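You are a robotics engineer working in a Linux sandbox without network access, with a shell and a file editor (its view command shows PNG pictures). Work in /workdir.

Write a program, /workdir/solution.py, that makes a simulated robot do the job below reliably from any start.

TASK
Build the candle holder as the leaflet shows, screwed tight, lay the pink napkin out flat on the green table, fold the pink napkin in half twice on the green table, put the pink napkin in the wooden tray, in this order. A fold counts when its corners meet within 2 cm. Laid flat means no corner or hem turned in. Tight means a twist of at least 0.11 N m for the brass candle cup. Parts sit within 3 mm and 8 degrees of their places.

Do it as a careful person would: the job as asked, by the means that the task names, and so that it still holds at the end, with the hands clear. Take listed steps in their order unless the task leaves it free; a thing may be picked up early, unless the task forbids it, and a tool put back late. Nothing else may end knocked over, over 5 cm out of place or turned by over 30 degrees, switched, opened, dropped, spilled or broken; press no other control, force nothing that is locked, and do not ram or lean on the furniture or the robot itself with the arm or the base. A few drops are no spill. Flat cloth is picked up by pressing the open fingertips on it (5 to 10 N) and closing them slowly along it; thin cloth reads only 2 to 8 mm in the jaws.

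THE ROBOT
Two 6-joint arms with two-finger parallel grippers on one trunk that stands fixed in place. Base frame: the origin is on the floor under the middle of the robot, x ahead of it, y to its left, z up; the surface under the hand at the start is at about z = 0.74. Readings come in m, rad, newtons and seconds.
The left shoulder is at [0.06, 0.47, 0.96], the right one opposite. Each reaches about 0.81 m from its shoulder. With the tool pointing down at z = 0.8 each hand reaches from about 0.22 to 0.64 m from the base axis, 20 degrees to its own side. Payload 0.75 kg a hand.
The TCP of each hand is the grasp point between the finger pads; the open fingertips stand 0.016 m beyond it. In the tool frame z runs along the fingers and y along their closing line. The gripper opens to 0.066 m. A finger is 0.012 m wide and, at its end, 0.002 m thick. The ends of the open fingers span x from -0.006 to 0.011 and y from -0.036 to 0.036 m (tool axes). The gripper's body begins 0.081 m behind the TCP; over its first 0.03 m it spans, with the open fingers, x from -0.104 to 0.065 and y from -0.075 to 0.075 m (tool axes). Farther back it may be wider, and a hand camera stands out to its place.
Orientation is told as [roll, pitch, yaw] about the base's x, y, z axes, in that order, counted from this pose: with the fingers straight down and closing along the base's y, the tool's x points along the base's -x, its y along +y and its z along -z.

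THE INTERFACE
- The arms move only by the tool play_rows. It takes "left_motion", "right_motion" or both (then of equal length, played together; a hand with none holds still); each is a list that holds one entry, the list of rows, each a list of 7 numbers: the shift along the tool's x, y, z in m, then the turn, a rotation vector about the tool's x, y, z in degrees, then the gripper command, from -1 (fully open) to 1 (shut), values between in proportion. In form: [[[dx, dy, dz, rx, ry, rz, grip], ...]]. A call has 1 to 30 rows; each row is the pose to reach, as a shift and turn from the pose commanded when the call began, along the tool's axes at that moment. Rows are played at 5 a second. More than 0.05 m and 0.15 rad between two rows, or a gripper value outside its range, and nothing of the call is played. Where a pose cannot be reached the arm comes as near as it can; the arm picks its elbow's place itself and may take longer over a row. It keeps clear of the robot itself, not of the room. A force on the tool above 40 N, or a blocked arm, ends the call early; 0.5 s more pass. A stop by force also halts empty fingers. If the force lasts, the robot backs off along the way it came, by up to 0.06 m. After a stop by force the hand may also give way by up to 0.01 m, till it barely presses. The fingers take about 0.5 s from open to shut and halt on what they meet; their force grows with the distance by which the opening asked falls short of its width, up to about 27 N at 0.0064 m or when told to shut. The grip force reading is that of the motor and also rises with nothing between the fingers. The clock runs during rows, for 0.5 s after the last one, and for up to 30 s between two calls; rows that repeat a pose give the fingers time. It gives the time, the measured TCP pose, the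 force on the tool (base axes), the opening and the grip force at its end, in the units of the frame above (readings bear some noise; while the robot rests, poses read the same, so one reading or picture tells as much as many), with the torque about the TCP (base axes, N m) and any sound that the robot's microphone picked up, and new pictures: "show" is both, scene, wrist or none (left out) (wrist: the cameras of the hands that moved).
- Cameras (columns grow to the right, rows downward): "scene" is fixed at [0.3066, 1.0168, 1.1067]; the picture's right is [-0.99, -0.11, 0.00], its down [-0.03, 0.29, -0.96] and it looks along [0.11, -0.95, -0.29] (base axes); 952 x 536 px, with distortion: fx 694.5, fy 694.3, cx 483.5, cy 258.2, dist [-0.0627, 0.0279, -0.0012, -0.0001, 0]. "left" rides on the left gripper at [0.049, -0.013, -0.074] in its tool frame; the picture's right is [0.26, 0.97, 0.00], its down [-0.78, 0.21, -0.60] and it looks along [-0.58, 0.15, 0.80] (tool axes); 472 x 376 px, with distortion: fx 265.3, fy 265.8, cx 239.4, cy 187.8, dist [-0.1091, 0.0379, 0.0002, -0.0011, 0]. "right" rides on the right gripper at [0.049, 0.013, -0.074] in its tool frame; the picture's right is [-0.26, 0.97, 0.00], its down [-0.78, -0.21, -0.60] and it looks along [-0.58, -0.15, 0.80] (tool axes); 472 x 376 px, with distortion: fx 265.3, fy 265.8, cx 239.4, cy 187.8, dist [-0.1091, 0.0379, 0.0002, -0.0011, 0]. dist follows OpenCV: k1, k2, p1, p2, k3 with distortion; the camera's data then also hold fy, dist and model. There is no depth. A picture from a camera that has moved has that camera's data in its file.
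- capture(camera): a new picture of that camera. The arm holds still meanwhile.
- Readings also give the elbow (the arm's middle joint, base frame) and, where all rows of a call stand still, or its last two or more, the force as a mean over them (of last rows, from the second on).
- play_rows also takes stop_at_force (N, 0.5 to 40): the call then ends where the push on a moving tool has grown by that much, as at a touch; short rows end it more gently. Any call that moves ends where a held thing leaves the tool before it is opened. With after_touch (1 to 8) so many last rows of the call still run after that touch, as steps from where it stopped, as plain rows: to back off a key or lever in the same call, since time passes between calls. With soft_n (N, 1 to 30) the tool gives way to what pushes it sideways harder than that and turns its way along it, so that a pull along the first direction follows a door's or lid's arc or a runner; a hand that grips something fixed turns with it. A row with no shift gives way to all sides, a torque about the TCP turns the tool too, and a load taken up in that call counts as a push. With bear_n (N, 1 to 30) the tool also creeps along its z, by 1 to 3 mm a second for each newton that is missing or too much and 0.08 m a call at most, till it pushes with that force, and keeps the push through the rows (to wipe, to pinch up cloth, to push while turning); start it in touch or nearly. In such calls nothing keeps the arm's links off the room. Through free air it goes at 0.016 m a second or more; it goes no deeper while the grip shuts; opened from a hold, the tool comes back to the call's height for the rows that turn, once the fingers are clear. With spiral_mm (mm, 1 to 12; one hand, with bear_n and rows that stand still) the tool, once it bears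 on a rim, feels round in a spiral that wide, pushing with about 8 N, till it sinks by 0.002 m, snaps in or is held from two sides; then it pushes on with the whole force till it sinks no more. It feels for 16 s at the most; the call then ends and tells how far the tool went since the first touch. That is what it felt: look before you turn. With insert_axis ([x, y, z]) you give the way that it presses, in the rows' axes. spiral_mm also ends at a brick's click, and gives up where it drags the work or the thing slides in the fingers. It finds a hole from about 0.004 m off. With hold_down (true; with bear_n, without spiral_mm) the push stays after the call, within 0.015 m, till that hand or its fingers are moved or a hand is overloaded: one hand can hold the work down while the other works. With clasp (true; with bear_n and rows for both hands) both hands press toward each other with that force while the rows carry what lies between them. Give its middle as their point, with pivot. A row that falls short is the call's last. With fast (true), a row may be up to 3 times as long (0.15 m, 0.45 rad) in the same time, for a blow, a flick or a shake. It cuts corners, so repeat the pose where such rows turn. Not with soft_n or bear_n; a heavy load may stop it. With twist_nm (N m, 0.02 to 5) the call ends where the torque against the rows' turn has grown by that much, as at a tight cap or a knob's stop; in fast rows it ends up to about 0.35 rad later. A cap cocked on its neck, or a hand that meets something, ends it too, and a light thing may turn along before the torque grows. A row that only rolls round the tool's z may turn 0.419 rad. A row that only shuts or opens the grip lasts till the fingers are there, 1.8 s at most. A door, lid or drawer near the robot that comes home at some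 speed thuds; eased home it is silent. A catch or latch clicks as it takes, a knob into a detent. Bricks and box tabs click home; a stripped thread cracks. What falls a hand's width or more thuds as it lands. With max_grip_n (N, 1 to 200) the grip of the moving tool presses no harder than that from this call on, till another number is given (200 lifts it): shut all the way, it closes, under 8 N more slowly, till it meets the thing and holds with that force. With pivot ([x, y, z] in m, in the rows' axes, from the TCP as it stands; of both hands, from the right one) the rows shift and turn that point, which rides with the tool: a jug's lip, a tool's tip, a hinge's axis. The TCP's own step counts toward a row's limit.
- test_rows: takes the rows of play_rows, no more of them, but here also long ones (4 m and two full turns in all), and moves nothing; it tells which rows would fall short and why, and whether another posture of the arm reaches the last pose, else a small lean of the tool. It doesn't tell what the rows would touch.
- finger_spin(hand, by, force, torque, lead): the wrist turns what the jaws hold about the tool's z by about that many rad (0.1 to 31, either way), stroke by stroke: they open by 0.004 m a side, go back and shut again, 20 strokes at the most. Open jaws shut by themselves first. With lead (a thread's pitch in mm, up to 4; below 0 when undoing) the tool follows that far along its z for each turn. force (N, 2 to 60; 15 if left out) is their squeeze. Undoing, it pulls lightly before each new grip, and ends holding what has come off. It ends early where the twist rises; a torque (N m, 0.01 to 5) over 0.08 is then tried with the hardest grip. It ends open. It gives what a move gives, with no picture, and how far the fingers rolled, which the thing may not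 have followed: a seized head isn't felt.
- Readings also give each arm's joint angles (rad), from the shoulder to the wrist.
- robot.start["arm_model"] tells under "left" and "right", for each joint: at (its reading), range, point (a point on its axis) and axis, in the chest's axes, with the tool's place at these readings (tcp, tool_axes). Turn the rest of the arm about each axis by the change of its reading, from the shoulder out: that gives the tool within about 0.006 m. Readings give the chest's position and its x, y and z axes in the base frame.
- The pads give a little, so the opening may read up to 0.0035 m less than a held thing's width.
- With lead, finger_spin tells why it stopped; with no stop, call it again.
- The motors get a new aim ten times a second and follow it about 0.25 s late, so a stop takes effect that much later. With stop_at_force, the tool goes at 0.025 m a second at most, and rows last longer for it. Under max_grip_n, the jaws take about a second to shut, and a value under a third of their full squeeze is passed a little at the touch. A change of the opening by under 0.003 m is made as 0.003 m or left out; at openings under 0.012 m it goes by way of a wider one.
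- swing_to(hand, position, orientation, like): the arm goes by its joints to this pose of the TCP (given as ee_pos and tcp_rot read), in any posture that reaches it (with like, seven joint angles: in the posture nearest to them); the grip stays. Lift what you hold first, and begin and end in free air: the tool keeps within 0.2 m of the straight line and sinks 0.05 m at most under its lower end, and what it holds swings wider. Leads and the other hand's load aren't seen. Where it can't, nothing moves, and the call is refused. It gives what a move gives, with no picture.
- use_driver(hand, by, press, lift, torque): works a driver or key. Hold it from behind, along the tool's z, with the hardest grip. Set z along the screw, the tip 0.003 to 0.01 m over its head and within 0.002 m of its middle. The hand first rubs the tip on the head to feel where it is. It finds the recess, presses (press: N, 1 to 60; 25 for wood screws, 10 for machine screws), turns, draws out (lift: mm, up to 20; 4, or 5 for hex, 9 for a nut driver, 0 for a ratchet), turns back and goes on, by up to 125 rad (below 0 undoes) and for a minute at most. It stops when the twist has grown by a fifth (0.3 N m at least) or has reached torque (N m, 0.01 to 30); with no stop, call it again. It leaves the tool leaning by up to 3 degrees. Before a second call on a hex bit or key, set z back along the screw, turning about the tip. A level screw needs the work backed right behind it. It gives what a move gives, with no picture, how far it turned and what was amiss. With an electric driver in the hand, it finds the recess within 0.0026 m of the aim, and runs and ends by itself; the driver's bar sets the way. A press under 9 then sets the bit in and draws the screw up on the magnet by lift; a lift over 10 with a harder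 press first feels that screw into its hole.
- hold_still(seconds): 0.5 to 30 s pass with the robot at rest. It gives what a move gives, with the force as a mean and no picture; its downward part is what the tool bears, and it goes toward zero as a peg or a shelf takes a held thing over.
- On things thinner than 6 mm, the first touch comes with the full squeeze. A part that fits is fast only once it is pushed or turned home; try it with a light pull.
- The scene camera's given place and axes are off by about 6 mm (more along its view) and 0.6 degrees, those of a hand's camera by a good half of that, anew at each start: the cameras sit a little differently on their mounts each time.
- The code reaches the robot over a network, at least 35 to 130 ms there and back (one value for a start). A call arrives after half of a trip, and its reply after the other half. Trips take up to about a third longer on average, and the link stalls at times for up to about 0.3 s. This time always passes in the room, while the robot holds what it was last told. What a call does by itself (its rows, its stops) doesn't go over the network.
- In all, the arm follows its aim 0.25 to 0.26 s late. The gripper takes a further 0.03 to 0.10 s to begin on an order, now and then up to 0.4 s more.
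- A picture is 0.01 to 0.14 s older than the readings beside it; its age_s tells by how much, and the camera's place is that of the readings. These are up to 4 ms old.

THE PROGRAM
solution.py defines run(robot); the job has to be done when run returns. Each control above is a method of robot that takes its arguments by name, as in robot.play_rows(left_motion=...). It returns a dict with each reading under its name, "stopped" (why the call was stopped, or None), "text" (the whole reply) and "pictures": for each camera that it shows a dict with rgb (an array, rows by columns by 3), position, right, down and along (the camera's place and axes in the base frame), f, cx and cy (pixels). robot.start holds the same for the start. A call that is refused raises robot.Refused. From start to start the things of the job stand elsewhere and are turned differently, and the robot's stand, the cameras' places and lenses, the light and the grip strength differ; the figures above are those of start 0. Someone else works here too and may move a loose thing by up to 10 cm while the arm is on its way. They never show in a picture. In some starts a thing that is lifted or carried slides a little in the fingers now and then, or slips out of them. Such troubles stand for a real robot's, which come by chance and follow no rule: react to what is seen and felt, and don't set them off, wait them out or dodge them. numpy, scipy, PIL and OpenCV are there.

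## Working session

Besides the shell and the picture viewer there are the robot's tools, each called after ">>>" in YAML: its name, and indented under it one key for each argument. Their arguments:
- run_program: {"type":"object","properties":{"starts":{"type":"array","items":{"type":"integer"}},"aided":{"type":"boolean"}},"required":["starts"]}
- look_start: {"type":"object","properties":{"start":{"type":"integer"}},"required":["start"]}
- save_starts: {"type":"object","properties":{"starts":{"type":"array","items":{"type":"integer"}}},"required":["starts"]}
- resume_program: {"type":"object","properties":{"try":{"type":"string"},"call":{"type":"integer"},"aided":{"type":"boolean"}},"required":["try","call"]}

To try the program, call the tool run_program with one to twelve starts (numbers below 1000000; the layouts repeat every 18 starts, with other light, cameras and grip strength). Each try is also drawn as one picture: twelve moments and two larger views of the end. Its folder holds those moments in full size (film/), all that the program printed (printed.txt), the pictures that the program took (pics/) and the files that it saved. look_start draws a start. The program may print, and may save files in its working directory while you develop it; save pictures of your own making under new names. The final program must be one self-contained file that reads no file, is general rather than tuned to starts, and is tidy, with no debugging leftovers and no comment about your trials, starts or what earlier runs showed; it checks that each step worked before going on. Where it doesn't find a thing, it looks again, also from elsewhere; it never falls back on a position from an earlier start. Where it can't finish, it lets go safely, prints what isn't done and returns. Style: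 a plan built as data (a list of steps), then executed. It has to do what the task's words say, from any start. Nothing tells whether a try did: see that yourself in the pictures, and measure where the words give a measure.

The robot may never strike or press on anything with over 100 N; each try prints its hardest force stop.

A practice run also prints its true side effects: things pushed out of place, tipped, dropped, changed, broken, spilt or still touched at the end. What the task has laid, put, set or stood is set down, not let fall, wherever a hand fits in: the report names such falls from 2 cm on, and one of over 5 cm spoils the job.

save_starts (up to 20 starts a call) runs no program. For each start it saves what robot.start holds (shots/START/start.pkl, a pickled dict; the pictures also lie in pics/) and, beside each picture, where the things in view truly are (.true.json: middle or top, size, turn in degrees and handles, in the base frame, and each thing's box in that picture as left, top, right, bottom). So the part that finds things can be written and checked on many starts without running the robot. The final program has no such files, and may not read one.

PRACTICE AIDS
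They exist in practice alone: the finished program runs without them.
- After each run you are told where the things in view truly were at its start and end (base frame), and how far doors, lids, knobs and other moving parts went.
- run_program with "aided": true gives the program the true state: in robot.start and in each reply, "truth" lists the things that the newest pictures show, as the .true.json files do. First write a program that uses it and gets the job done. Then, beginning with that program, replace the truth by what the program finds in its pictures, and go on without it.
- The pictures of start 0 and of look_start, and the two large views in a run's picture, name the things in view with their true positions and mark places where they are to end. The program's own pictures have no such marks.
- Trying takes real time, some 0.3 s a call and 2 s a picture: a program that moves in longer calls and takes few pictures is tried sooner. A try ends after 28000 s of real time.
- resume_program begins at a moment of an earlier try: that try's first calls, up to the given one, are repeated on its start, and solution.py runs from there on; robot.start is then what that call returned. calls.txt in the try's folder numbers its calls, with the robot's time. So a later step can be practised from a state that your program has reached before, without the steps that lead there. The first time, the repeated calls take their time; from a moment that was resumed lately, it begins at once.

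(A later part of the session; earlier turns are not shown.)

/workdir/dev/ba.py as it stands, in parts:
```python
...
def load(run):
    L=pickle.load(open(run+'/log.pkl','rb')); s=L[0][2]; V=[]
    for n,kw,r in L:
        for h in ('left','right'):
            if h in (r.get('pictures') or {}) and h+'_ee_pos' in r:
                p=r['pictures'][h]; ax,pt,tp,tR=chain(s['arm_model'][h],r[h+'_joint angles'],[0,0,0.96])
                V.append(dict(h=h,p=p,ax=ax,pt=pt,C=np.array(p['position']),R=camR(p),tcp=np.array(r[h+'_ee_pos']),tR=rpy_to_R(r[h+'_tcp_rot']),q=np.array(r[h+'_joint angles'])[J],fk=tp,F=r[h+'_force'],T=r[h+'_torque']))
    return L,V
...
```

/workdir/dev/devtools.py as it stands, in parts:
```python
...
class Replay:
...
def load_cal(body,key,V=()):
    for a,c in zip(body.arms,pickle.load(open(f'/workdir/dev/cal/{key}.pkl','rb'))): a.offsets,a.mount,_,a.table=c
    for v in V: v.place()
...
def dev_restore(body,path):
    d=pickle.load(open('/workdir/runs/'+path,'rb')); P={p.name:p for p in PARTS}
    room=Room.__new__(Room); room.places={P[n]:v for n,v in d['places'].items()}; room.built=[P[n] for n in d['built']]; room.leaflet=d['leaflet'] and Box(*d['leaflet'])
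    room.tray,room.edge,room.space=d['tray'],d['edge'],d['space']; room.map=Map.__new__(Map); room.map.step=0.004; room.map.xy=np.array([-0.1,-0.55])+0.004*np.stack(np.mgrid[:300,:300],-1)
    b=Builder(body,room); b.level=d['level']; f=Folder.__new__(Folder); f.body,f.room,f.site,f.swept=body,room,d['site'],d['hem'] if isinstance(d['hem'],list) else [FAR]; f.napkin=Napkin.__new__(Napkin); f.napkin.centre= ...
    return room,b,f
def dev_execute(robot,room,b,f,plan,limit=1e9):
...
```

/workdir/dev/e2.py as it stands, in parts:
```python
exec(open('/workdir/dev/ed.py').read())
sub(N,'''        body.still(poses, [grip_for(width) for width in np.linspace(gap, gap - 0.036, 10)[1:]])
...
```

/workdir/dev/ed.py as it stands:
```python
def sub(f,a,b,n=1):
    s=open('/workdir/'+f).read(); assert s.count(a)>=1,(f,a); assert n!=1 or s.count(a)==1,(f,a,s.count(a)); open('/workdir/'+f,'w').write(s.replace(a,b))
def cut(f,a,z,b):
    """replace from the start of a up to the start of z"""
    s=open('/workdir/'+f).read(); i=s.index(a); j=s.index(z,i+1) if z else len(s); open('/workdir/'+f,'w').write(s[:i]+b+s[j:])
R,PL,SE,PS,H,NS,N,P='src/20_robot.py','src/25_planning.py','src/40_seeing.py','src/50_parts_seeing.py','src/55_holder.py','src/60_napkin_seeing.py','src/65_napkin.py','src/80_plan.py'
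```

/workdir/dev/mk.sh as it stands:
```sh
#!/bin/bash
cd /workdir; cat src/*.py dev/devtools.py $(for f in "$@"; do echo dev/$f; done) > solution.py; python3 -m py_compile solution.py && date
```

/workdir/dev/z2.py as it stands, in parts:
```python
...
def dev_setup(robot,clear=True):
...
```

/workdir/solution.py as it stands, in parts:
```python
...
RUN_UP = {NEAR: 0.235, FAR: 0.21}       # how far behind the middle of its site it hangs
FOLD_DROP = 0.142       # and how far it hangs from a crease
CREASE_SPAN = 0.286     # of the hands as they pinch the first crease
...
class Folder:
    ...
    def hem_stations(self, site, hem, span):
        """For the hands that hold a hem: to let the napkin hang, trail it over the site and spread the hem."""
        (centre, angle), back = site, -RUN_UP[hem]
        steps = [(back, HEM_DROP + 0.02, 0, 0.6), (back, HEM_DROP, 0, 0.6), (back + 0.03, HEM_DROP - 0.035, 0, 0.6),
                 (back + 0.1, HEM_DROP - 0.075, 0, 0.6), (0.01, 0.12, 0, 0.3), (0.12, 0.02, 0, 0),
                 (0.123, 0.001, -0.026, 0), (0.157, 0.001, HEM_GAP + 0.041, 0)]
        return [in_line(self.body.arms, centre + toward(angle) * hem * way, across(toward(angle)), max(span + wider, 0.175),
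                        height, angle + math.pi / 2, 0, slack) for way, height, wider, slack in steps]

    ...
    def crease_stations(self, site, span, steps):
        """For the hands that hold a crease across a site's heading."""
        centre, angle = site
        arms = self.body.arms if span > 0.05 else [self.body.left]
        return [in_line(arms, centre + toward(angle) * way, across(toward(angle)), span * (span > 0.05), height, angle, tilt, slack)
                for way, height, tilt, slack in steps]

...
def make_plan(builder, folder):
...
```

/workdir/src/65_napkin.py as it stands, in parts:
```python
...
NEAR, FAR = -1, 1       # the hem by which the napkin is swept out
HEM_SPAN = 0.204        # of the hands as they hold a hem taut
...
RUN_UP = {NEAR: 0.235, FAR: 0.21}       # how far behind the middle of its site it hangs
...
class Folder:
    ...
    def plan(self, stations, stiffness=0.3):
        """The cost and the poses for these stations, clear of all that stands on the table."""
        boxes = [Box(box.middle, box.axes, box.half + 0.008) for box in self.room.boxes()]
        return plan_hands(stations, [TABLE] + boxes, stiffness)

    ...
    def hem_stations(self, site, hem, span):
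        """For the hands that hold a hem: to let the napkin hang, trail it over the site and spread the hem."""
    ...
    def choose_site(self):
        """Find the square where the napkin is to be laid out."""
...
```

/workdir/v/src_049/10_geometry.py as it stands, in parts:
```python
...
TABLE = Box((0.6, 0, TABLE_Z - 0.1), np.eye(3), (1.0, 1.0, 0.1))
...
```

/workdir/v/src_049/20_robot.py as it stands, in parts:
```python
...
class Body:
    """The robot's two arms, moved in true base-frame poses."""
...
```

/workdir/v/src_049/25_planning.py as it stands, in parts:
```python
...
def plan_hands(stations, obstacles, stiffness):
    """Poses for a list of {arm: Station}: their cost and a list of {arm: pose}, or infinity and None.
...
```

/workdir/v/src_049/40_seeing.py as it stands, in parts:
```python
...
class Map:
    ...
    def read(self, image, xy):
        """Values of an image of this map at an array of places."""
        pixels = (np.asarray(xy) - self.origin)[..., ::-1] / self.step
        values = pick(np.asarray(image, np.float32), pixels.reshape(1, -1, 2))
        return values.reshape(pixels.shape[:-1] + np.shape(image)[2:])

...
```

```bash
cd /workdir; sed -n '/def choose_site/,/def hems/p' src/65_napkin.py; cat > dev/f7.py <<'E'
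exec(open('/workdir/dev/lib.py').read())
for d in ['runs/038_start10','runs/048_start10']:
    key=d.split('start')[1]
    with open(f'{d}/log.pkl','rb') as fh: st=pickle.load(fh)[2]
    body=Body(Replay(st)); load_cal(body,key); room,b,f=dev_restore(body,sorted(glob.glob(d+'/state*.pkl'))[-1][5:])
    print(f.site,room.leaflet.middle,room.tray)
    for r in (0.235,0.22,0.21,0.2,0.19,0.18):
        RUN_UP[NEAR]=r
        try: f.choose_site(); print(r); break
        except Failed as e: pass
    for x in (0.46,0.48,0.5,0.52):
        for r in (0.235,0.22,0.21,0.2,0.19,0.18):
            RUN_UP[NEAR]=r
            st=f.hem_stations((np.array([x,0.0]),0.0),NEAR,HEM_SPAN)
            print(x,r,[int(bool(f.plan([s])[1])) for s in st],[int(bool(plan_hands([s],[TABLE],0.3)[1])) for s in st[:3]])
            if f.plan(st)[1]: break
E
python3 dev/f7.py
```

```text
    def choose_site(self):
        """Find the square where the napkin is to be laid out."""
        def work(site):
            return ([self.hem_stations(site, hem, HEM_SPAN) for hem in (NEAR, FAR)]
                    + [[self.corner_stations(square(*site), diagonal)] for diagonal in (0, 1)])

        self.site = next(self.sites((SIDE / 2, SIDE / 2), 0.05, [(0.412, 0, 0)], work), None)
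        say("W site", self.site)
        if not self.site:
            raise Failed("there is no room to lay out the napkin")

    def hems(self):
(array([0.4995, 0.    ]), 0.0) [0.833  0.1999 0.8427] (array([ 0.5652, -0.3885]), -0.214597254322476)
W site None
W site (array([0.4995, 0.    ]), 0.0)
0.22
0.46 0.235 [1, 1, 1, 1, 1, 1, 1, 1] [1, 1, 1]
0.48 0.235 [1, 1, 1, 1, 1, 1, 1, 1] [1, 1, 1]
0.5 0.235 [0, 0, 1, 1, 1, 1, 1, 1] [0, 0, 1]
0.5 0.22 [1, 1, 1, 1, 1, 1, 1, 1] [1, 1, 1]
0.52 0.235 [0, 0, 1, 1, 1, 1, 1, 1] [0, 0, 1]
0.52 0.22 [0, 0, 1, 1, 1, 1, 1, 1] [0, 0, 1]
0.52 0.21 [0, 0, 1, 1, 1, 1, 1, 1] [0, 0, 1]
0.52 0.2 [1, 1, 1, 1, 1, 1, 1, 1] [1, 1, 1]
(array([0.4995, 0.    ]), 0.0) [0.8311 0.2087 0.8403] (array([ 0.5652, -0.3865]), -0.2089434964862923)
W site None
W site (array([0.4995, 0.    ]), 0.0)
0.22
0.46 0.235 [1, 1, 1, 1, 1, 1, 1, 1] [1, 1, 1]
0.48 0.235 [1, 1, 1, 1, 1, 1, 1, 1] [1, 1, 1]
0.5 0.235 [0, 0, 1, 1, 1, 1, 1, 1] [0, 0, 1]
0.5 0.22 [1, 1, 1, 1, 1, 1, 1, 1] [1, 1, 1]
0.52 0.235 [0, 0, 1, 1, 1, 1, 1, 1] [0, 0, 1]
0.52 0.22 [0, 0, 1, 1, 1, 1, 1, 1] [0, 0, 1]
0.52 0.21 [0, 0, 1, 1, 1, 1, 1, 1] [0, 0, 1]
0.52 0.2 [1, 1, 1, 1, 1, 1, 1, 1] [1, 1, 1]
```

```bash
cd /workdir; cat > /tmp/e.py <<'E'
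exec(open('/workdir/dev/ed.py').read())
sub(N,'''        (centre, angle), back = site, -RUN_UP[hem]
''','''        centre, angle = site
        back = -min(RUN_UP[hem], FARTHEST - centre[0])
''')
sub(N,'FOLD_DROP = ','FARTHEST = 0.718        # that the hands can hold it from the robot\nFOLD_DROP = ')
E
python3 /tmp/e.py; python3 dev/f7.py 2>&1 | head -3; cat > dev/z8.py <<'E'
KEYS=[4,22,40,58,11,29,1,10,15,33,51,69]
VARIANTS=dict(zip(KEYS,[1,2,1,0,2,1,1,0,2,0,1,2]))
def run(robot):
    robot,body,room,b,f=dev_setup(robot)
    dev_execute(robot,room,b,f,make_plan(b,f)[9:15],1600)
E
dev/mk.sh z2.py z8.py; cp -r src v/src_050; grep -n "^class Folder" -A12 solution.py; grep -n swept dev/devtools.py | cut -c1-80;  python3 -c "
import pickle
for k in (4,11,1,15): print(pickle.load(open(f'dev/cal/room{k}.pkl','rb'))['hem'])"
```

```text
(array([0.4995, 0.    ]), 0.0) [0.833  0.1999 0.8427] (array([ 0.5652, -0.3885]), -0.214597254322476)
W site (array([0.4995, 0.    ]), 0.0)
0.235
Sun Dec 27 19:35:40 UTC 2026
1904:class Folder:
1905-    """Both hands' work on the napkin."""
1906-
1907-    def __init__(self, body, room, views):
1908-        self.body, self.room = body, room
1909-        self.napkin = Napkin(views, room.map.outline(grown(room.map.anywhere(is_pink) & ~room.map.anywhere(is_table), 2)).mean(0), 0.18)
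1910-        self.swept = [FAR, FAR]         # the sides to which it has been swept out; a new sweep is best made to the other
1911-        self.closed = None      # the heading from its middle to its closed corner, once it is folded twice
1912-        self.site = None        # the centre and heading of the square where it is laid out
1913-
1914-    @property
1915-    def leeway(self):
1916-        """How much more is put down to the cameras' errors, the more often the napkin has been swept out."""
108:    d=dict(places={p.name:v for p,v in room.places.items()},built=[p.name fo
114:    b=Builder(body,room); b.level=d['level']; f=Folder.__new__(Folder); f.bo
-1
-1
[1]
-1
```

```bash
cd /workdir; sed -i 's/    dev_execute(robot/    f.swept=[FAR,FAR]\n    dev_execute(robot/' dev/z8.py; dev/mk.sh z2.py z8.py; cat dev/z8.py; cat dev/r2.py
```

```text
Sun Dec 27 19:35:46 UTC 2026
KEYS=[4,22,40,58,11,29,1,10,15,33,51,69]
VARIANTS=dict(zip(KEYS,[1,2,1,0,2,1,1,0,2,0,1,2]))
def run(robot):
    robot,body,room,b,f=dev_setup(robot)
    f.swept=[FAR,FAR]
    dev_execute(robot,room,b,f,make_plan(b,f)[9:15],1600)
"""compact story"""
import sys,re,glob,ast,numpy as np,itertools
for d in sorted(glob.glob(f'/workdir/runs/{sys.argv[1]}_start*'),key=lambda s:int(s.split('start')[1])):
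    if sys.argv[2:] and d.split('start')[1] not in sys.argv[2:]: continue
    print(d.split('/')[-1]); acc=''; step=''
    for l in open(d+'/dev.txt').read().split('\n'):
        w=l.split()
        if l.startswith('W STEP'): step=l[7:]
        elif l.startswith('W sweep'): acc+=f"sw{w[2]} L{w[3]} t{float(w[5]):.1f} {l[l.index('['):l.index(']')+1].replace(' ','')} "
        elif l.startswith('W square'): acc+='sq '
        elif l.startswith('W fetch'): acc+='fetch '
        elif l.startswith('W fold'): acc+='FOLD2 ' if 'again' in step else 'FOLD1 '
        elif l.startswith('W carry kind'): acc+='TRAY '
        elif l.startswith('W regather'): acc+='r%d '%(1000*float(w[2]))
        elif l.startswith('W pinch'):
            g=[[float(x) for x in s.split(',')] for s in re.findall(r'\[([^\]]*)\]',l)]
            acc+='F'+'/'.join('%d'%x for x in g[0])+' w'+'/'.join('%.1f'%(1000*x) for x in g[-1])+' '
        elif l.startswith('W carried'):
            if min(ast.literal_eval(l[10:l.index(']')+1]))<0.0008 and 'LOST' not in acc: acc+='LOST '
        elif l.startswith('W AGAIN'): acc+='! '
        elif l.startswith('LOOK'):
            g=re.findall(r'\[([^\[\]]*)\]',l); f=lambda s:'/'.join('%d'%float(x) for x in s.split())
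            ex=''
            if '[[' in l and 'flat' not in step:
                c=np.array(ast.literal_eval(l[l.index('[['):])); gp=sorted(np.linalg.norm(a[:2]-b_[:2]) for a,b_ in itertools.combinations(c,2))
                ex=' gap %d'%(gp[-1] if gp[-1]<100 else gp[1])
            if acc: print('  ',w[1],acc+'-> A%.2f'%float(w[5]),f(g[0]) if 'flat' in step else f(g[2]),'m'+f(g[3])+ex)
            acc=''
    if acc: print('  ',acc)
```

>>> run_program:
  starts: [4,22,40,58,11,29,1,10,15,33,51,69]
  aided: true

```text
start 4: the program ran to its end; ended at 581 s after 343 calls; force stops 0; side effects: none; picture: runs/050_start4/film.png
truly, at the start (base frame, m): birch foot middle [0.448, 0.24, 0.769], turned 80.0 degrees; teal leaf collar middle [0.333, 0.472, 0.746], turned 74.0 degrees; red berry ring middle [0.464, 0.46, 0.746], turned 24.0 degrees; brass drip dish middle [0.306, 0.241, 0.745], turned 159.0 degrees; short red candle middle [0.473, 0.379, 0.777], turned -174.0 degrees; brass candle cup middle [0.539, 0.205, 0.755], turned -31.0 degrees; pink napkin middle [0.377, 0.057, 0.755], its own corners [[0.406, 0.096, 0.741], [0.459, 0.038, 0.744], [0.405, -0.079, 0.741], [0.29, 0.142, 0.741]], 33% lying open; green table top [0.555, 0.05, 0.74], turned -90.0 degrees; wooden tray top [0.514, -0.271, 0.745], turned -104.0 degrees; wooden tray middle [0.514, -0.271, 0.754], turned -104.0 degrees; candle holder leaflet middle [0.766, 0.241, 0.873], turned -82.0 degrees
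truly, at the end (base frame, m): birch foot middle [0.45, 0.355, 0.769], turned 75.0 degrees; teal leaf collar middle [0.333, 0.472, 0.746], turned 74.0 degrees; red berry ring middle [0.464, 0.46, 0.746], turned 24.0 degrees; brass drip dish middle [0.31, 0.335, 0.745], turned 151.0 degrees; short red candle middle [0.479, 0.404, 0.777], turned 163.0 degrees; brass candle cup middle [0.543, 0.317, 0.755], turned -34.0 degrees; pink napkin middle [0.407, 0.039, 0.744], its own corners [[0.501, 0.126, 0.741], [0.56, -0.04, 0.749], [0.246, -0.07, 0.749], [0.26, 0.189, 0.755]], 75% lying open; green table top [0.555, 0.05, 0.74], turned -90.0 degrees; wooden tray top [0.514, -0.271, 0.745], turned -104.0 degrees; wooden tray middle [0.514, -0.271, 0.754], turned -104.0 degrees
truly, parts that move: brown mailer left inner wall turns from 90 (shut) to 0 (open) degrees: -0 at the start, -0 to -0 on the way, -0 at the end; light switch rocker turns from -7 (shut) to 7 (open) degrees: 7 at the start, 7 to 7 on the way, 7 at the end; brown mailer left outer wall turns from 90 (shut) to 0 (open) degrees: -0 at the start, -0 to -0 on the way, -0 at the end; brown mailer left front ear turns from 90 (shut) to 0 (open) degrees: -0 at the start, -0 to -0 on the way, -0 at the end; brown mailer left back ear turns from 90 (shut) to 0 (open) degrees: 0 at the start, 0 to 0 on the way, 0 at the end
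fold the napkin in half again: the corners of the napkin do not meet
left: ['late'] rt 1677

start 22: the program ran to its end; ended at 612 s after 342 calls; force stops 1, the hardest at 40 N; side effects: none; picture: runs/050_start22/film.png
truly, at the start (base frame, m): birch foot middle [0.448, 0.241, 0.769], turned 80.0 degrees; teal leaf collar middle [0.333, 0.473, 0.746], turned 74.0 degrees; red berry ring middle [0.464, 0.46, 0.746], turned 24.0 degrees; brass drip dish middle [0.306, 0.242, 0.745], turned 159.0 degrees; short red candle middle [0.473, 0.379, 0.777], turned -174.0 degrees; brass candle cup middle [0.539, 0.205, 0.755], turned -31.0 degrees; pink napkin middle [0.377, 0.057, 0.755], its own corners [[0.406, 0.096, 0.741], [0.459, 0.039, 0.744], [0.405, -0.079, 0.741], [0.29, 0.142, 0.741]], 33% lying open; green table top [0.555, 0.05, 0.74], turned -90.0 degrees; wooden tray top [0.515, -0.271, 0.745], turned -104.0 degrees; wooden tray middle [0.515, -0.271, 0.754], turned -104.0 degrees
truly, at the end (base frame, m): birch foot middle [0.452, 0.352, 0.769], turned 76.0 degrees; teal leaf collar middle [0.333, 0.473, 0.746], turned 74.0 degrees; red berry ring middle [0.464, 0.46, 0.746], turned 24.0 degrees; brass drip dish middle [0.311, 0.332, 0.745], turned 153.0 degrees; short red candle middle [0.478, 0.402, 0.777], turned 166.0 degrees; brass candle cup middle [0.545, 0.32, 0.755], turned -37.0 degrees; pink napkin middle [0.399, 0.032, 0.743], its own corners [[0.243, 0.157, 0.754], [0.534, 0.171, 0.767], [0.55, -0.107, 0.761], [0.275, -0.086, 0.741]], 86% lying open; green table top [0.555, 0.05, 0.74], turned -90.0 degrees; wooden tray top [0.515, -0.271, 0.745], turned -104.0 degrees; wooden tray middle [0.515,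 -0.271, 0.754], turned -104.0 degrees
truly, parts that move: brown mailer left inner wall turns from 90 (shut) to 0 (open) degrees: -0 at the start, -0 to -0 on the way, -0 at the end; brown mailer left wall top turns from 90 (shut) to 0 (open) degrees: -0 at the start, -0 to -0 on the way, -0 at the end; brown mailer left outer wall turns from 90 (shut) to 0 (open) degrees: -0 at the start, -0 to -0 on the way, -0 at the end; brown mailer left back ear turns from 90 (shut) to 0 (open) degrees: 0 at the start, 0 to 0 on the way, 0 at the end; brown mailer left front ear turns from 90 (shut) to 0 (open) degrees: -0 at the start, -0 to -0 on the way, -0 at the end; light switch rocker turns from -7 (shut) to 7 (open) degrees: 7 at the start, 7 to 7 on the way, 7 at the end
fold the napkin in half again: the corners of the napkin do not meet
fold the napkin in half: the fingers have not got the crease
fold the napkin in half: the napkin does not lie flat
fold the napkin in half again: the corners of the napkin do not meet
left: ['late'] rt 1685

start 40: the program ran to its end; ended at 637 s after 359 calls; force stops 3, the hardest at 40 N; side effects: none; picture: runs/050_start40/film.png
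truly, at the start (base frame, m): birch foot middle [0.448, 0.24, 0.769], turned 80.0 degrees; teal leaf collar middle [0.333, 0.472, 0.746], turned 74.0 degrees; red berry ring middle [0.464, 0.46, 0.746], turned 24.0 degrees; brass drip dish middle [0.306, 0.241, 0.745], turned 159.0 degrees; short red candle middle [0.473, 0.379, 0.777], turned -174.0 degrees; brass candle cup middle [0.539, 0.205, 0.755], turned -31.0 degrees; pink napkin middle [0.377, 0.057, 0.755], its own corners [[0.406, 0.096, 0.741], [0.459, 0.038, 0.744], [0.405, -0.079, 0.741], [0.29, 0.142, 0.741]], 33% lying open; green table top [0.555, 0.05, 0.74], turned -90.0 degrees; wooden tray top [0.514, -0.271, 0.745], turned -104.0 degrees; wooden tray middle [0.514, -0.271, 0.754], turned -104.0 degrees
truly, at the end (base frame, m): birch foot middle [0.452, 0.353, 0.769], turned 77.0 degrees; teal leaf collar middle [0.333, 0.472, 0.746], turned 74.0 degrees; red berry ring middle [0.464, 0.46, 0.746], turned 24.0 degrees; brass drip dish middle [0.309, 0.334, 0.745], turned 152.0 degrees; short red candle middle [0.479, 0.404, 0.777], turned 166.0 degrees; brass candle cup middle [0.543, 0.318, 0.755], turned -23.0 degrees; pink napkin middle [0.552, -0.006, 0.749], its own corners [[0.447, 0.049, 0.742], [0.548, -0.114, 0.743], [0.57, -0.122, 0.745], [0.579, -0.089, 0.741]], 23% lying open; green table top [0.555, 0.05, 0.74], turned -90.0 degrees; wooden tray top [0.514, -0.271, 0.745], turned -104.0 degrees; wooden tray middle [0.514, -0.271, 0.754], turned -104.0 degrees; candle holder leaflet middle [0.766, 0.241, 0.873], turned -82.0 degrees
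truly, parts that move: light switch rocker turns from -7 (shut) to 7 (open) degrees: 7 at the start, 7 to 7 on the way, 7 at the end; brown mailer left inner wall turns from 90 (shut) to 0 (open) degrees: -0 at the start, -0 to -0 on the way, -0 at the end; brown mailer left outer wall turns from 90 (shut) to 0 (open) degrees: -0 at the start, -0 to -0 on the way, -0 at the end; brown mailer left front ear turns from 90 (shut) to 0 (open) degrees: -0 at the start, -0 to -0 on the way, -0 at the end; brown mailer left back ear turns from 90 (shut) to 0 (open) degrees: 0 at the start, 0 to 0 on the way, 0 at the end
lay the napkin out flat: the fingers have not got the napkin
lay the napkin out flat: the fingers have not got the napkin
fold the napkin in half again: the corners of the napkin do not meet
fold the napkin in half again: the corners of the napkin do not meet
left: ['late'] rt 1635

start 58: the program ran to its end; ended at 671 s after 365 calls; force stops 0; side effects: none; picture: runs/050_start58/film.png
truly, at the start (base frame, m): birch foot middle [0.448, 0.24, 0.769], turned 80.0 degrees; teal leaf collar middle [0.333, 0.472, 0.746], turned 74.0 degrees; red berry ring middle [0.464, 0.46, 0.746], turned 24.0 degrees; brass drip dish middle [0.306, 0.241, 0.745], turned 159.0 degrees; short red candle middle [0.473, 0.379, 0.777], turned -174.0 degrees; brass candle cup middle [0.539, 0.205, 0.755], turned -31.0 degrees; pink napkin middle [0.377, 0.057, 0.755], its own corners [[0.406, 0.096, 0.741], [0.459, 0.038, 0.744], [0.405, -0.079, 0.741], [0.29, 0.142, 0.741]], 33% lying open; green table top [0.555, 0.05, 0.74], turned -90.0 degrees; wooden tray top [0.514, -0.271, 0.745], turned -104.0 degrees; candle holder leaflet middle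 [0.766, 0.241, 0.873], turned -82.0 degrees
truly, at the end (base frame, m): birch foot middle [0.451, 0.355, 0.769], turned 73.0 degrees; teal leaf collar middle [0.333, 0.472, 0.746], turned 74.0 degrees; red berry ring middle [0.464, 0.46, 0.746], turned 24.0 degrees; brass drip dish middle [0.337, 0.337, 0.745], turned 157.0 degrees; short red candle middle [0.479, 0.405, 0.777], turned 150.0 degrees; brass candle cup middle [0.543, 0.319, 0.755], turned -35.0 degrees; pink napkin middle [0.424, 0.053, 0.741], its own corners [[0.591, -0.099, 0.741], [0.574, 0.222, 0.741], [0.264, 0.209, 0.741], [0.292, -0.083, 0.755]], 96% lying open; green table top [0.555, 0.05, 0.74], turned -90.0 degrees; wooden tray top [0.514, -0.271, 0.745], turned -104.0 degrees; wooden tray middle [0.514, -0.271, 0.754], turned -104.0 degrees
truly, parts that move: light switch rocker turns from -7 (shut) to 7 (open) degrees: 7 at the start, 7 to 7 on the way, 7 at the end
fold the napkin in half again: the fingers have not got the crease
fold the napkin in half again: the fingers have not got the crease
fold the napkin in half again: the corners of the napkin do not meet
lay the napkin out flat: the fingers have not got the napkin
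left: ['late'] rt 1663

start 11: the program ran to its end; ended at 582 s after 332 calls; force stops 2, the hardest at 40 N; side effects: none; picture: runs/050_start11/film.png
truly, at the start (base frame, m): birch foot middle [0.439, 0.361, 0.769], turned 174.0 degrees; teal leaf collar middle [0.303, 0.368, 0.746], turned 88.0 degrees; red berry ring middle [0.379, 0.206, 0.746], turned 72.0 degrees; brass drip dish middle [0.559, 0.246, 0.745], turned 171.0 degrees; short red candle middle [0.303, 0.463, 0.777], turned 33.0 degrees; brass candle cup middle [0.573, 0.148, 0.755], turned 120.0 degrees; pink napkin middle [0.395, 0.024, 0.756], its own corners [[0.436, 0.031, 0.741], [0.473, -0.026, 0.748], [0.392, -0.087, 0.741], [0.309, 0.135, 0.741]], 31% lying open; green table top [0.555, 0.0, 0.74], turned -90.0 degrees; wooden tray top [0.422, -0.355, 0.745], turned -86.0 degrees; wooden tray middle [0.422, -0.355, 0.754], turned -86.0 degrees
truly, at the end (base frame, m): birch foot middle [0.449, 0.371, 0.77], turned 165.0 degrees; teal leaf collar middle [0.302, 0.368, 0.746], turned 89.0 degrees; red berry ring middle [0.379, 0.342, 0.746], turned 70.0 degrees; brass drip dish middle [0.554, 0.353, 0.745], turned 167.0 degrees; short red candle middle [0.303, 0.463, 0.777], turned 33.0 degrees; brass candle cup middle [0.576, 0.318, 0.755], turned 133.0 degrees; pink napkin middle [0.369, 0.046, 0.75], its own corners [[0.502, 0.101, 0.746], [0.464, 0.084, 0.757], [0.284, -0.087, 0.741], [0.389, 0.071, 0.747]], 31% lying open; green table top [0.555, 0.0, 0.74], turned -90.0 degrees; wooden tray top [0.422, -0.355, 0.745], turned -86.0 degrees; wooden tray middle [0.422, -0.355, 0.754], turned -86.0 degrees; twine roll middle [0.385, -0.6, 0.759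], turned -90.0 degrees; candle holder leaflet middle [0.766, 0.185, 0.873], turned -84.0 degrees
truly, parts that move: brown mailer left inner wall turns from 90 (shut) to 0 (open) degrees: -0 at the start, -0 to -0 on the way, -0 at the end; brown mailer left outer wall turns from 90 (shut) to 0 (open) degrees: -0 at the start, -0 to -0 on the way, -0 at the end; brown mailer left front ear turns from 90 (shut) to 0 (open) degrees: -0 at the start, -0 to -0 on the way, -0 at the end; light switch rocker turns from -7 (shut) to 7 (open) degrees: 7 at the start, 7 to 7 on the way, 7 at the end
fold the napkin in half: the halves of the napkin do not meet
fold the napkin in half again: the corners of the napkin do not meet
fold the napkin in half again: the corners of the napkin do not meet
left: ['late'] rt 1600

start 29: the program ran to its end; ended at 597 s after 344 calls; force stops 0; side effects: none; picture: runs/050_start29/film.png
truly, at the start (base frame, m): birch foot middle [0.439, 0.361, 0.769], turned 174.0 degrees; teal leaf collar middle [0.303, 0.368, 0.746], turned 88.0 degrees; red berry ring middle [0.379, 0.206, 0.746], turned 72.0 degrees; brass drip dish middle [0.559, 0.246, 0.745], turned 171.0 degrees; short red candle middle [0.303, 0.463, 0.777], turned 33.0 degrees; brass candle cup middle [0.573, 0.148, 0.755], turned 120.0 degrees; pink napkin middle [0.395, 0.024, 0.756], its own corners [[0.436, 0.031, 0.741], [0.473, -0.026, 0.748], [0.392, -0.087, 0.741], [0.309, 0.135, 0.741]], 31% lying open; green table top [0.555, 0.0, 0.74], turned -90.0 degrees; wooden tray top [0.422, -0.355, 0.745], turned -86.0 degrees; wooden tray middle [0.422, -0.355, 0.754], turned -86.0 degrees
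truly, at the end (base frame, m): birch foot middle [0.451, 0.373, 0.769], turned 168.0 degrees; teal leaf collar middle [0.303, 0.368, 0.746], turned 88.0 degrees; red berry ring middle [0.382, 0.341, 0.746], turned 78.0 degrees; brass drip dish middle [0.55, 0.345, 0.745], turned -172.0 degrees; short red candle middle [0.303, 0.463, 0.777], turned 33.0 degrees; brass candle cup middle [0.583, 0.321, 0.755], turned 113.0 degrees; pink napkin middle [0.414, -0.001, 0.743], its own corners [[0.529, 0.127, 0.741], [0.534, -0.16, 0.741], [0.252, -0.162, 0.741], [0.266, 0.155, 0.745]], 87% lying open; green table top [0.555, 0.0, 0.74], turned -90.0 degrees; wooden tray top [0.422, -0.355, 0.745], turned -86.0 degrees; wooden tray middle [0.422, -0.355, 0.754], turned -86.0 degrees
truly, parts that move: light switch rocker turns from -7 (shut) to 7 (open) degrees: 7 at the start, 7 to 7 on the way, 7 at the end; brown mailer left inner wall turns from 90 (shut) to 0 (open) degrees: -0 at the start, -0 to -0 on the way, -0 at the end; brown mailer left outer wall turns from 90 (shut) to 0 (open) degrees: -0 at the start, -0 to -0 on the way, -0 at the end; brown mailer left front ear turns from 90 (shut) to 0 (open) degrees: -0 at the start, -0 to -0 on the way, -0 at the end
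fold the napkin in half again: the corners of the napkin do not meet
lay the napkin out flat: the fingers have not got the napkin
left: ['late'] rt 1627

start 1: the program ran to its end; ended at 536 s after 316 calls; force stops 0; side effects: none; picture: runs/050_start1/film.png
truly, at the start (base frame, m): birch foot middle [0.542, 0.143, 0.769], turned 163.0 degrees; teal leaf collar middle [0.351, 0.387, 0.746], turned -91.0 degrees; red berry ring middle [0.491, 0.278, 0.746], turned 121.0 degrees; brass drip dish middle [0.634, 0.396, 0.745], turned -95.0 degrees; short red candle middle [0.413, 0.245, 0.777], turned -22.0 degrees; brass candle cup middle [0.474, 0.417, 0.755], turned -81.0 degrees; pink napkin middle [0.471, -0.018, 0.754], its own corners [[0.505, 0.012, 0.741], [0.566, -0.045, 0.741], [0.505, -0.158, 0.741], [0.351, 0.044, 0.741]], 36% lying open; green table top [0.605, 0.0, 0.74], turned -90.0 degrees; wooden tray top [0.477, -0.329, 0.745], turned -88.0 degrees; wooden tray middle [0.477, -0.329, 0.754], turned -88.0 degrees
truly, at the end (base frame, m): birch foot middle [0.534, 0.362, 0.769], turned 173.0 degrees; teal leaf collar middle [0.351, 0.387, 0.746], turned -91.0 degrees; red berry ring middle [0.459, 0.362, 0.746], turned -164.0 degrees; brass drip dish middle [0.634, 0.396, 0.745], turned -95.0 degrees; short red candle middle [0.403, 0.323, 0.777], turned 54.0 degrees; brass candle cup middle [0.474, 0.417, 0.755], turned -81.0 degrees; pink napkin middle [0.392, 0.013, 0.749], its own corners [[0.569, 0.015, 0.753], [0.338, -0.146, 0.741], [0.4, 0.06, 0.741], [0.32, 0.126, 0.744]], 52% lying open; green table top [0.605, 0.0, 0.74], turned -90.0 degrees; wooden tray top [0.477, -0.329, 0.745], turned -88.0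 degrees; wooden tray middle [0.477, -0.329, 0.754], turned -88.0 degrees
truly, parts that move: brown mailer left inner wall turns from 90 (shut) to 0 (open) degrees: -0 at the start, -0 to -0 on the way, -0 at the end; brown mailer left front ear turns from 90 (shut) to 0 (open) degrees: -0 at the start, -0 to -0 on the way, -0 at the end; brown mailer left outer wall turns from 90 (shut) to 0 (open) degrees: -0 at the start, -0 to -0 on the way, -0 at the end; light switch rocker turns from -7 (shut) to 7 (open) degrees: 7 at the start, 7 to 7 on the way, 7 at the end
fold the napkin in half again: the corners of the napkin do not meet
fold the napkin in half again: the corners of the napkin do not meet
left: ['late'] rt 1642

start 10: the program ran to its end; ended at 348 s after 180 calls; force stops 0; side effects: none; picture: runs/050_start10/film.png
truly, at the start (base frame, m): birch foot middle [0.574, 0.315, 0.769], turned -164.0 degrees; teal leaf collar middle [0.431, 0.376, 0.746], turned 162.0 degrees; red berry ring middle [0.436, 0.103, 0.746], turned -8.0 degrees; brass drip dish middle [0.527, 0.15, 0.745], turned 38.0 degrees; short red candle middle [0.574, 0.402, 0.777], turned 102.0 degrees; brass candle cup middle [0.698, 0.291, 0.755], turned -62.0 degrees; pink napkin middle [0.468, -0.088, 0.756], its own corners [[0.503, -0.055, 0.741], [0.55, -0.125, 0.741], [0.458, -0.247, 0.741], [0.368, -0.022, 0.741]], 35% lying open; green table top [0.655, -0.05, 0.74], turned -90.0 degrees; wooden tray top [0.567, -0.385, 0.745], turned -102.0 degrees; wooden tray middle [0.567, -0.385, 0.754], turned -102.0 degrees
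truly, at the end (base frame, m): birch foot middle [0.587, 0.379, 0.769], turned -171.0 degrees; teal leaf collar middle [0.425, 0.415, 0.746], turned 179.0 degrees; red berry ring middle [0.437, 0.341, 0.746], turned -7.0 degrees; brass drip dish middle [0.525, 0.341, 0.745], turned 54.0 degrees; short red candle middle [0.583, 0.436, 0.777], turned 135.0 degrees; brass candle cup middle [0.696, 0.324, 0.755], turned -37.0 degrees; pink napkin middle [0.576, -0.391, 0.749], its own corners [[0.526, -0.296, 0.746], [0.521, -0.304, 0.751], [0.528, -0.295, 0.746], [0.538, -0.311, 0.748]], 24% lying open; green table top [0.655, -0.05, 0.74], turned -90.0 degrees; wooden tray top [0.567, -0.385, 0.745], turned -102.0 degrees; wooden tray middle [0.567, -0.385, 0.754], turned -102.0 degrees; twine roll middle [0.485, -0.65, 0.759], turned -90.0 degrees
truly, parts that move: light switch rocker turns from -7 (shut) to 7 (open) degrees: 7 at the start, 7 to 7 on the way, 7 at the end; brown mailer left inner wall turns from 90 (shut) to 0 (open) degrees: -0 at the start, -0 to -0 on the way, -0 at the end; brown mailer left wall top turns from 90 (shut) to 0 (open) degrees: -0 at the start, -0 to -0 on the way, -0 at the end; brown mailer left back ear turns from 90 (shut) to 0 (open) degrees: 0 at the start, 0 to 0 on the way, 0 at the end; brown mailer left lid wing turns from 90 (shut) to 0 (open) degrees: 0 at the start, 0 to 0 on the way, 0 at the end; brown mailer left outer wall turns from 90 (shut) to 0 (open) degrees: -0 at the start, -0 to -0 on the way, -0 at the end; brown mailer left front ear turns from 90 (shut) to 0 (open) degrees: -0 at the start, -0 to -0 on the way, -0 at the end
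left: [] rt 910

start 15: the program ran to its end; ended at 546 s after 305 calls; force stops 1, the hardest at 40 N; side effects: none; picture: runs/050_start15/film.png
truly, at the start (base frame, m): birch foot middle [0.543, 0.26, 0.769], turned -11.0 degrees; teal leaf collar middle [0.507, 0.468, 0.746], turned -109.0 degrees; red berry ring middle [0.634, 0.433, 0.746], turned 33.0 degrees; brass drip dish middle [0.431, 0.215, 0.745], turned -141.0 degrees; short red candle middle [0.424, 0.308, 0.777], turned 31.0 degrees; brass candle cup middle [0.656, 0.228, 0.755], turned 114.0 degrees; pink napkin middle [0.522, 0.051, 0.76], its own corners [[0.564, 0.078, 0.74], [0.61, 0.03, 0.758], [0.578, 0.013, 0.758], [0.402, 0.091, 0.741]], 27% lying open; green table top [0.605, 0.05, 0.74], turned -90.0 degrees; wooden tray top [0.515, -0.295, 0.745], turned -88.0 degrees
truly, at the end (base frame, m): birch foot middle [0.541, 0.358, 0.769], turned -3.0 degrees; teal leaf collar middle [0.507, 0.468, 0.746], turned -109.0 degrees; red berry ring middle [0.634, 0.433, 0.746], turned 33.0 degrees; brass drip dish middle [0.425, 0.34, 0.745], turned -123.0 degrees; short red candle middle [0.419, 0.377, 0.777], turned 58.0 degrees; brass candle cup middle [0.651, 0.327, 0.753], turned -153.0 degrees; pink napkin middle [0.401, 0.058, 0.742], its own corners [[0.463, 0.224, 0.741], [0.491, -0.094, 0.741], [0.491, -0.094, 0.742], [0.461, 0.224, 0.756]], 50% lying open; green table top [0.605, 0.05, 0.74], turned -90.0 degrees; wooden tray top [0.514, -0.297, 0.745], turned -88.0 degrees; wooden tray middle [0.514, -0.297, 0.754], turned -88.0 degrees
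truly, parts that move: brown mailer left inner wall turns from 90 (shut) to 0 (open) degrees: -0 at the start, -0 to -0 on the way, -0 at the end; brown mailer left front ear turns from 90 (shut) to 0 (open) degrees: -0 at the start, -0 to -0 on the way, -0 at the end; brown mailer left outer wall turns from 90 (shut) to 0 (open) degrees: -0 at the start, -0 to -0 on the way, -0 at the end
fold the napkin in half again: the corners of the napkin do not meet
left: ['late'] rt 1710

start 33: the program ran to its end; ended at 555 s after 320 calls; force stops 0; side effects: none; picture: runs/050_start33/film.png
truly, at the start (base frame, m): birch foot middle [0.543, 0.26, 0.769], turned -11.0 degrees; teal leaf collar middle [0.507, 0.468, 0.746], turned -109.0 degrees; red berry ring middle [0.635, 0.433, 0.746], turned 33.0 degrees; brass drip dish middle [0.431, 0.215, 0.745], turned -141.0 degrees; short red candle middle [0.425, 0.307, 0.777], turned 31.0 degrees; brass candle cup middle [0.656, 0.228, 0.755], turned 114.0 degrees; pink napkin middle [0.522, 0.051, 0.76], its own corners [[0.564, 0.078, 0.74], [0.61, 0.03, 0.758], [0.578, 0.013, 0.758], [0.402, 0.091, 0.741]], 27% lying open; green table top [0.605, 0.05, 0.74], turned -90.0 degrees; wooden tray top [0.515, -0.295, 0.745], turned -88.0 degrees; wooden tray middle [0.515, -0.295, 0.754], turned -88.0 degrees
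truly, at the end (base frame, m): birch foot middle [0.541, 0.36, 0.769], turned -5.0 degrees; teal leaf collar middle [0.507, 0.468, 0.746], turned -109.0 degrees; red berry ring middle [0.635, 0.433, 0.746], turned 33.0 degrees; brass drip dish middle [0.426, 0.341, 0.745], turned -125.0 degrees; short red candle middle [0.418, 0.376, 0.777], turned 74.0 degrees; brass candle cup middle [0.654, 0.331, 0.755], turned 121.0 degrees; pink napkin middle [0.395, 0.088, 0.743], its own corners [[0.467, 0.252, 0.741], [0.467, 0.235, 0.748], [0.471, -0.059, 0.744], [0.469, -0.065, 0.741]], 50% lying open; green table top [0.605, 0.05, 0.74], turned -90.0 degrees; wooden tray top [0.514, -0.32, 0.745], turned -94.0 degrees; wooden tray middle [0.514, -0.32, 0.754], turned -94.0 degrees
truly, parts that move: brown mailer left inner wall turns from 90 (shut) to 0 (open) degrees: -0 at the start, -0 to -0 on the way, -0 at the end; brown mailer left front ear turns from 90 (shut) to 0 (open) degrees: -0 at the start, -0 to -0 on the way, -0 at the end; brown mailer left outer wall turns from 90 (shut) to 0 (open) degrees: -0 at the start, -0 to -0 on the way, -0 at the end; brown mailer left back ear turns from 90 (shut) to 0 (open) degrees: 0 at the start, 0 to 0 on the way, 0 at the end; light switch rocker turns from -7 (shut) to 7 (open) degrees: 7 at the start, 7 to 7 on the way, 7 at the end
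fold the napkin in half again: the fingers have not got the crease
fold the napkin in half again: the corners of the napkin do not meet
fold the napkin in half again: the fingers have not got the crease
fold the napkin in half again: the fingers have not got the crease
fold the napkin in half again: the fingers have not got the crease
fold the napkin in half again: the fingers have not got the crease
left: ['late'] rt 1667

start 51: the program ran to its end; ended at 620 s after 336 calls; force stops 1, the hardest at 40 N; side effects: none; picture: runs/050_start51/film.png
truly, at the start (base frame, m): birch foot middle [0.543, 0.26, 0.769], turned -11.0 degrees; teal leaf collar middle [0.507, 0.468, 0.746], turned -109.0 degrees; red berry ring middle [0.634, 0.433, 0.746], turned 33.0 degrees; brass drip dish middle [0.431, 0.215, 0.745], turned -141.0 degrees; short red candle middle [0.424, 0.308, 0.777], turned 31.0 degrees; brass candle cup middle [0.656, 0.228, 0.755], turned 114.0 degrees; pink napkin middle [0.522, 0.051, 0.76], its own corners [[0.564, 0.078, 0.74], [0.61, 0.03, 0.758], [0.578, 0.013, 0.758], [0.402, 0.091, 0.741]], 27% lying open; green table top [0.605, 0.05, 0.74], turned -90.0 degrees; wooden tray top [0.515, -0.295, 0.745], turned -88.0 degrees
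truly, at the end (base frame, m): birch foot middle [0.537, 0.361, 0.769], turned -4.0 degrees; teal leaf collar middle [0.507, 0.468, 0.746], turned -109.0 degrees; red berry ring middle [0.634, 0.433, 0.746], turned 33.0 degrees; brass drip dish middle [0.427, 0.337, 0.745], turned -123.0 degrees; short red candle middle [0.418, 0.373, 0.777], turned 74.0 degrees; brass candle cup middle [0.654, 0.338, 0.753], turned -180.0 degrees; pink napkin middle [0.422, -0.001, 0.743], its own corners [[0.5, -0.065, 0.741], [0.252, -0.127, 0.733], [0.285, 0.18, 0.742], [0.597, 0.121, 0.751]], 87% lying open; green table top [0.605, 0.05, 0.74], turned -90.0 degrees; wooden tray top [0.515, -0.295, 0.745], turned -88.0 degrees; wooden tray middle [0.515, -0.295, 0.754], turned -88.0 degrees; twine roll middle [0.435, -0.55, 0.759], turned -90.0 degrees
truly, parts that move: brown mailer left inner wall turns from 90 (shut) to 0 (open) degrees: -0 at the start, -0 to -0 on the way, -0 at the end; brown mailer left wall top turns from 90 (shut) to 0 (open) degrees: -0 at the start, -0 to -0 on the way, -0 at the end; brown mailer left front ear turns from 90 (shut) to 0 (open) degrees: -0 at the start, -0 to -0 on the way, -0 at the end; brown mailer left outer wall turns from 90 (shut) to 0 (open) degrees: -0 at the start, -0 to -0 on the way, -0 at the end; brown mailer left back ear turns from 90 (shut) to 0 (open) degrees: 0 at the start, 0 to 0 on the way, 0 at the end
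lay the napkin out flat: the fingers have not got the napkin
lay the napkin out flat: the fingers have not got the napkin
lay the napkin out flat: the fingers have not got the napkin
lay the napkin out flat: the fingers have not got the napkin
left: ['late'] rt 1658

start 69: the program ran to its end; ended at 569 s after 298 calls; force stops 1, the hardest at 40 N; side effects: none; picture: runs/050_start69/film.png
truly, at the start (base frame, m): birch foot middle [0.543, 0.26, 0.769], turned -11.0 degrees; teal leaf collar middle [0.507, 0.468, 0.746], turned -109.0 degrees; red berry ring middle [0.635, 0.433, 0.746], turned 33.0 degrees; brass drip dish middle [0.431, 0.215, 0.745], turned -141.0 degrees; short red candle middle [0.425, 0.307, 0.777], turned 31.0 degrees; brass candle cup middle [0.656, 0.228, 0.755], turned 114.0 degrees; pink napkin middle [0.522, 0.051, 0.76], its own corners [[0.564, 0.078, 0.74], [0.61, 0.03, 0.758], [0.578, 0.013, 0.758], [0.402, 0.091, 0.741]], 27% lying open; green table top [0.605, 0.05, 0.74], turned -90.0 degrees; wooden tray top [0.515, -0.295, 0.745], turned -88.0 degrees
truly, at the end (base frame, m): birch foot middle [0.536, 0.359, 0.769], turned -4.0 degrees; teal leaf collar middle [0.507, 0.468, 0.746], turned -109.0 degrees; red berry ring middle [0.635, 0.433, 0.746], turned 33.0 degrees; brass drip dish middle [0.424, 0.338, 0.745], turned -125.0 degrees; short red candle middle [0.419, 0.374, 0.777], turned 63.0 degrees; brass candle cup middle [0.658, 0.326, 0.755], turned 135.0 degrees; pink napkin middle [0.459, 0.01, 0.742], its own corners [[0.292, 0.165, 0.745], [0.309, -0.152, 0.744], [0.631, -0.143, 0.742], [0.585, 0.145, 0.741]], 96% lying open; green table top [0.605, 0.05, 0.74], turned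 -90.0 degrees; wooden tray top [0.516, -0.322, 0.745], turned -96.0 degrees; wooden tray middle [0.516, -0.322, 0.754], turned -96.0 degrees
truly, parts that move: brown mailer left inner wall turns from 90 (shut) to 0 (open) degrees: -0 at the start, -0 to -0 on the way, -0 at the end; brown mailer left front ear turns from 90 (shut) to 0 (open) degrees: -0 at the start, -0 to -0 on the way, -0 at the end; brown mailer left outer wall turns from 90 (shut) to 0 (open) degrees: -0 at the start, -0 to -0 on the way, -0 at the end; brown mailer left wall top turns from 90 (shut) to 0 (open) degrees: -0 at the start, -0 to -0 on the way, -0 at the end; light switch rocker turns from -7 (shut) to 7 (open) degrees: 7 at the start, 7 to 7 on the way, 7 at the end
fold the napkin in half again: the corners of the napkin do not meet
lay the napkin out flat: the fingers have not got the napkin
lay the napkin out flat: the fingers have not got the napkin
left: ['late'] rt 1695
```

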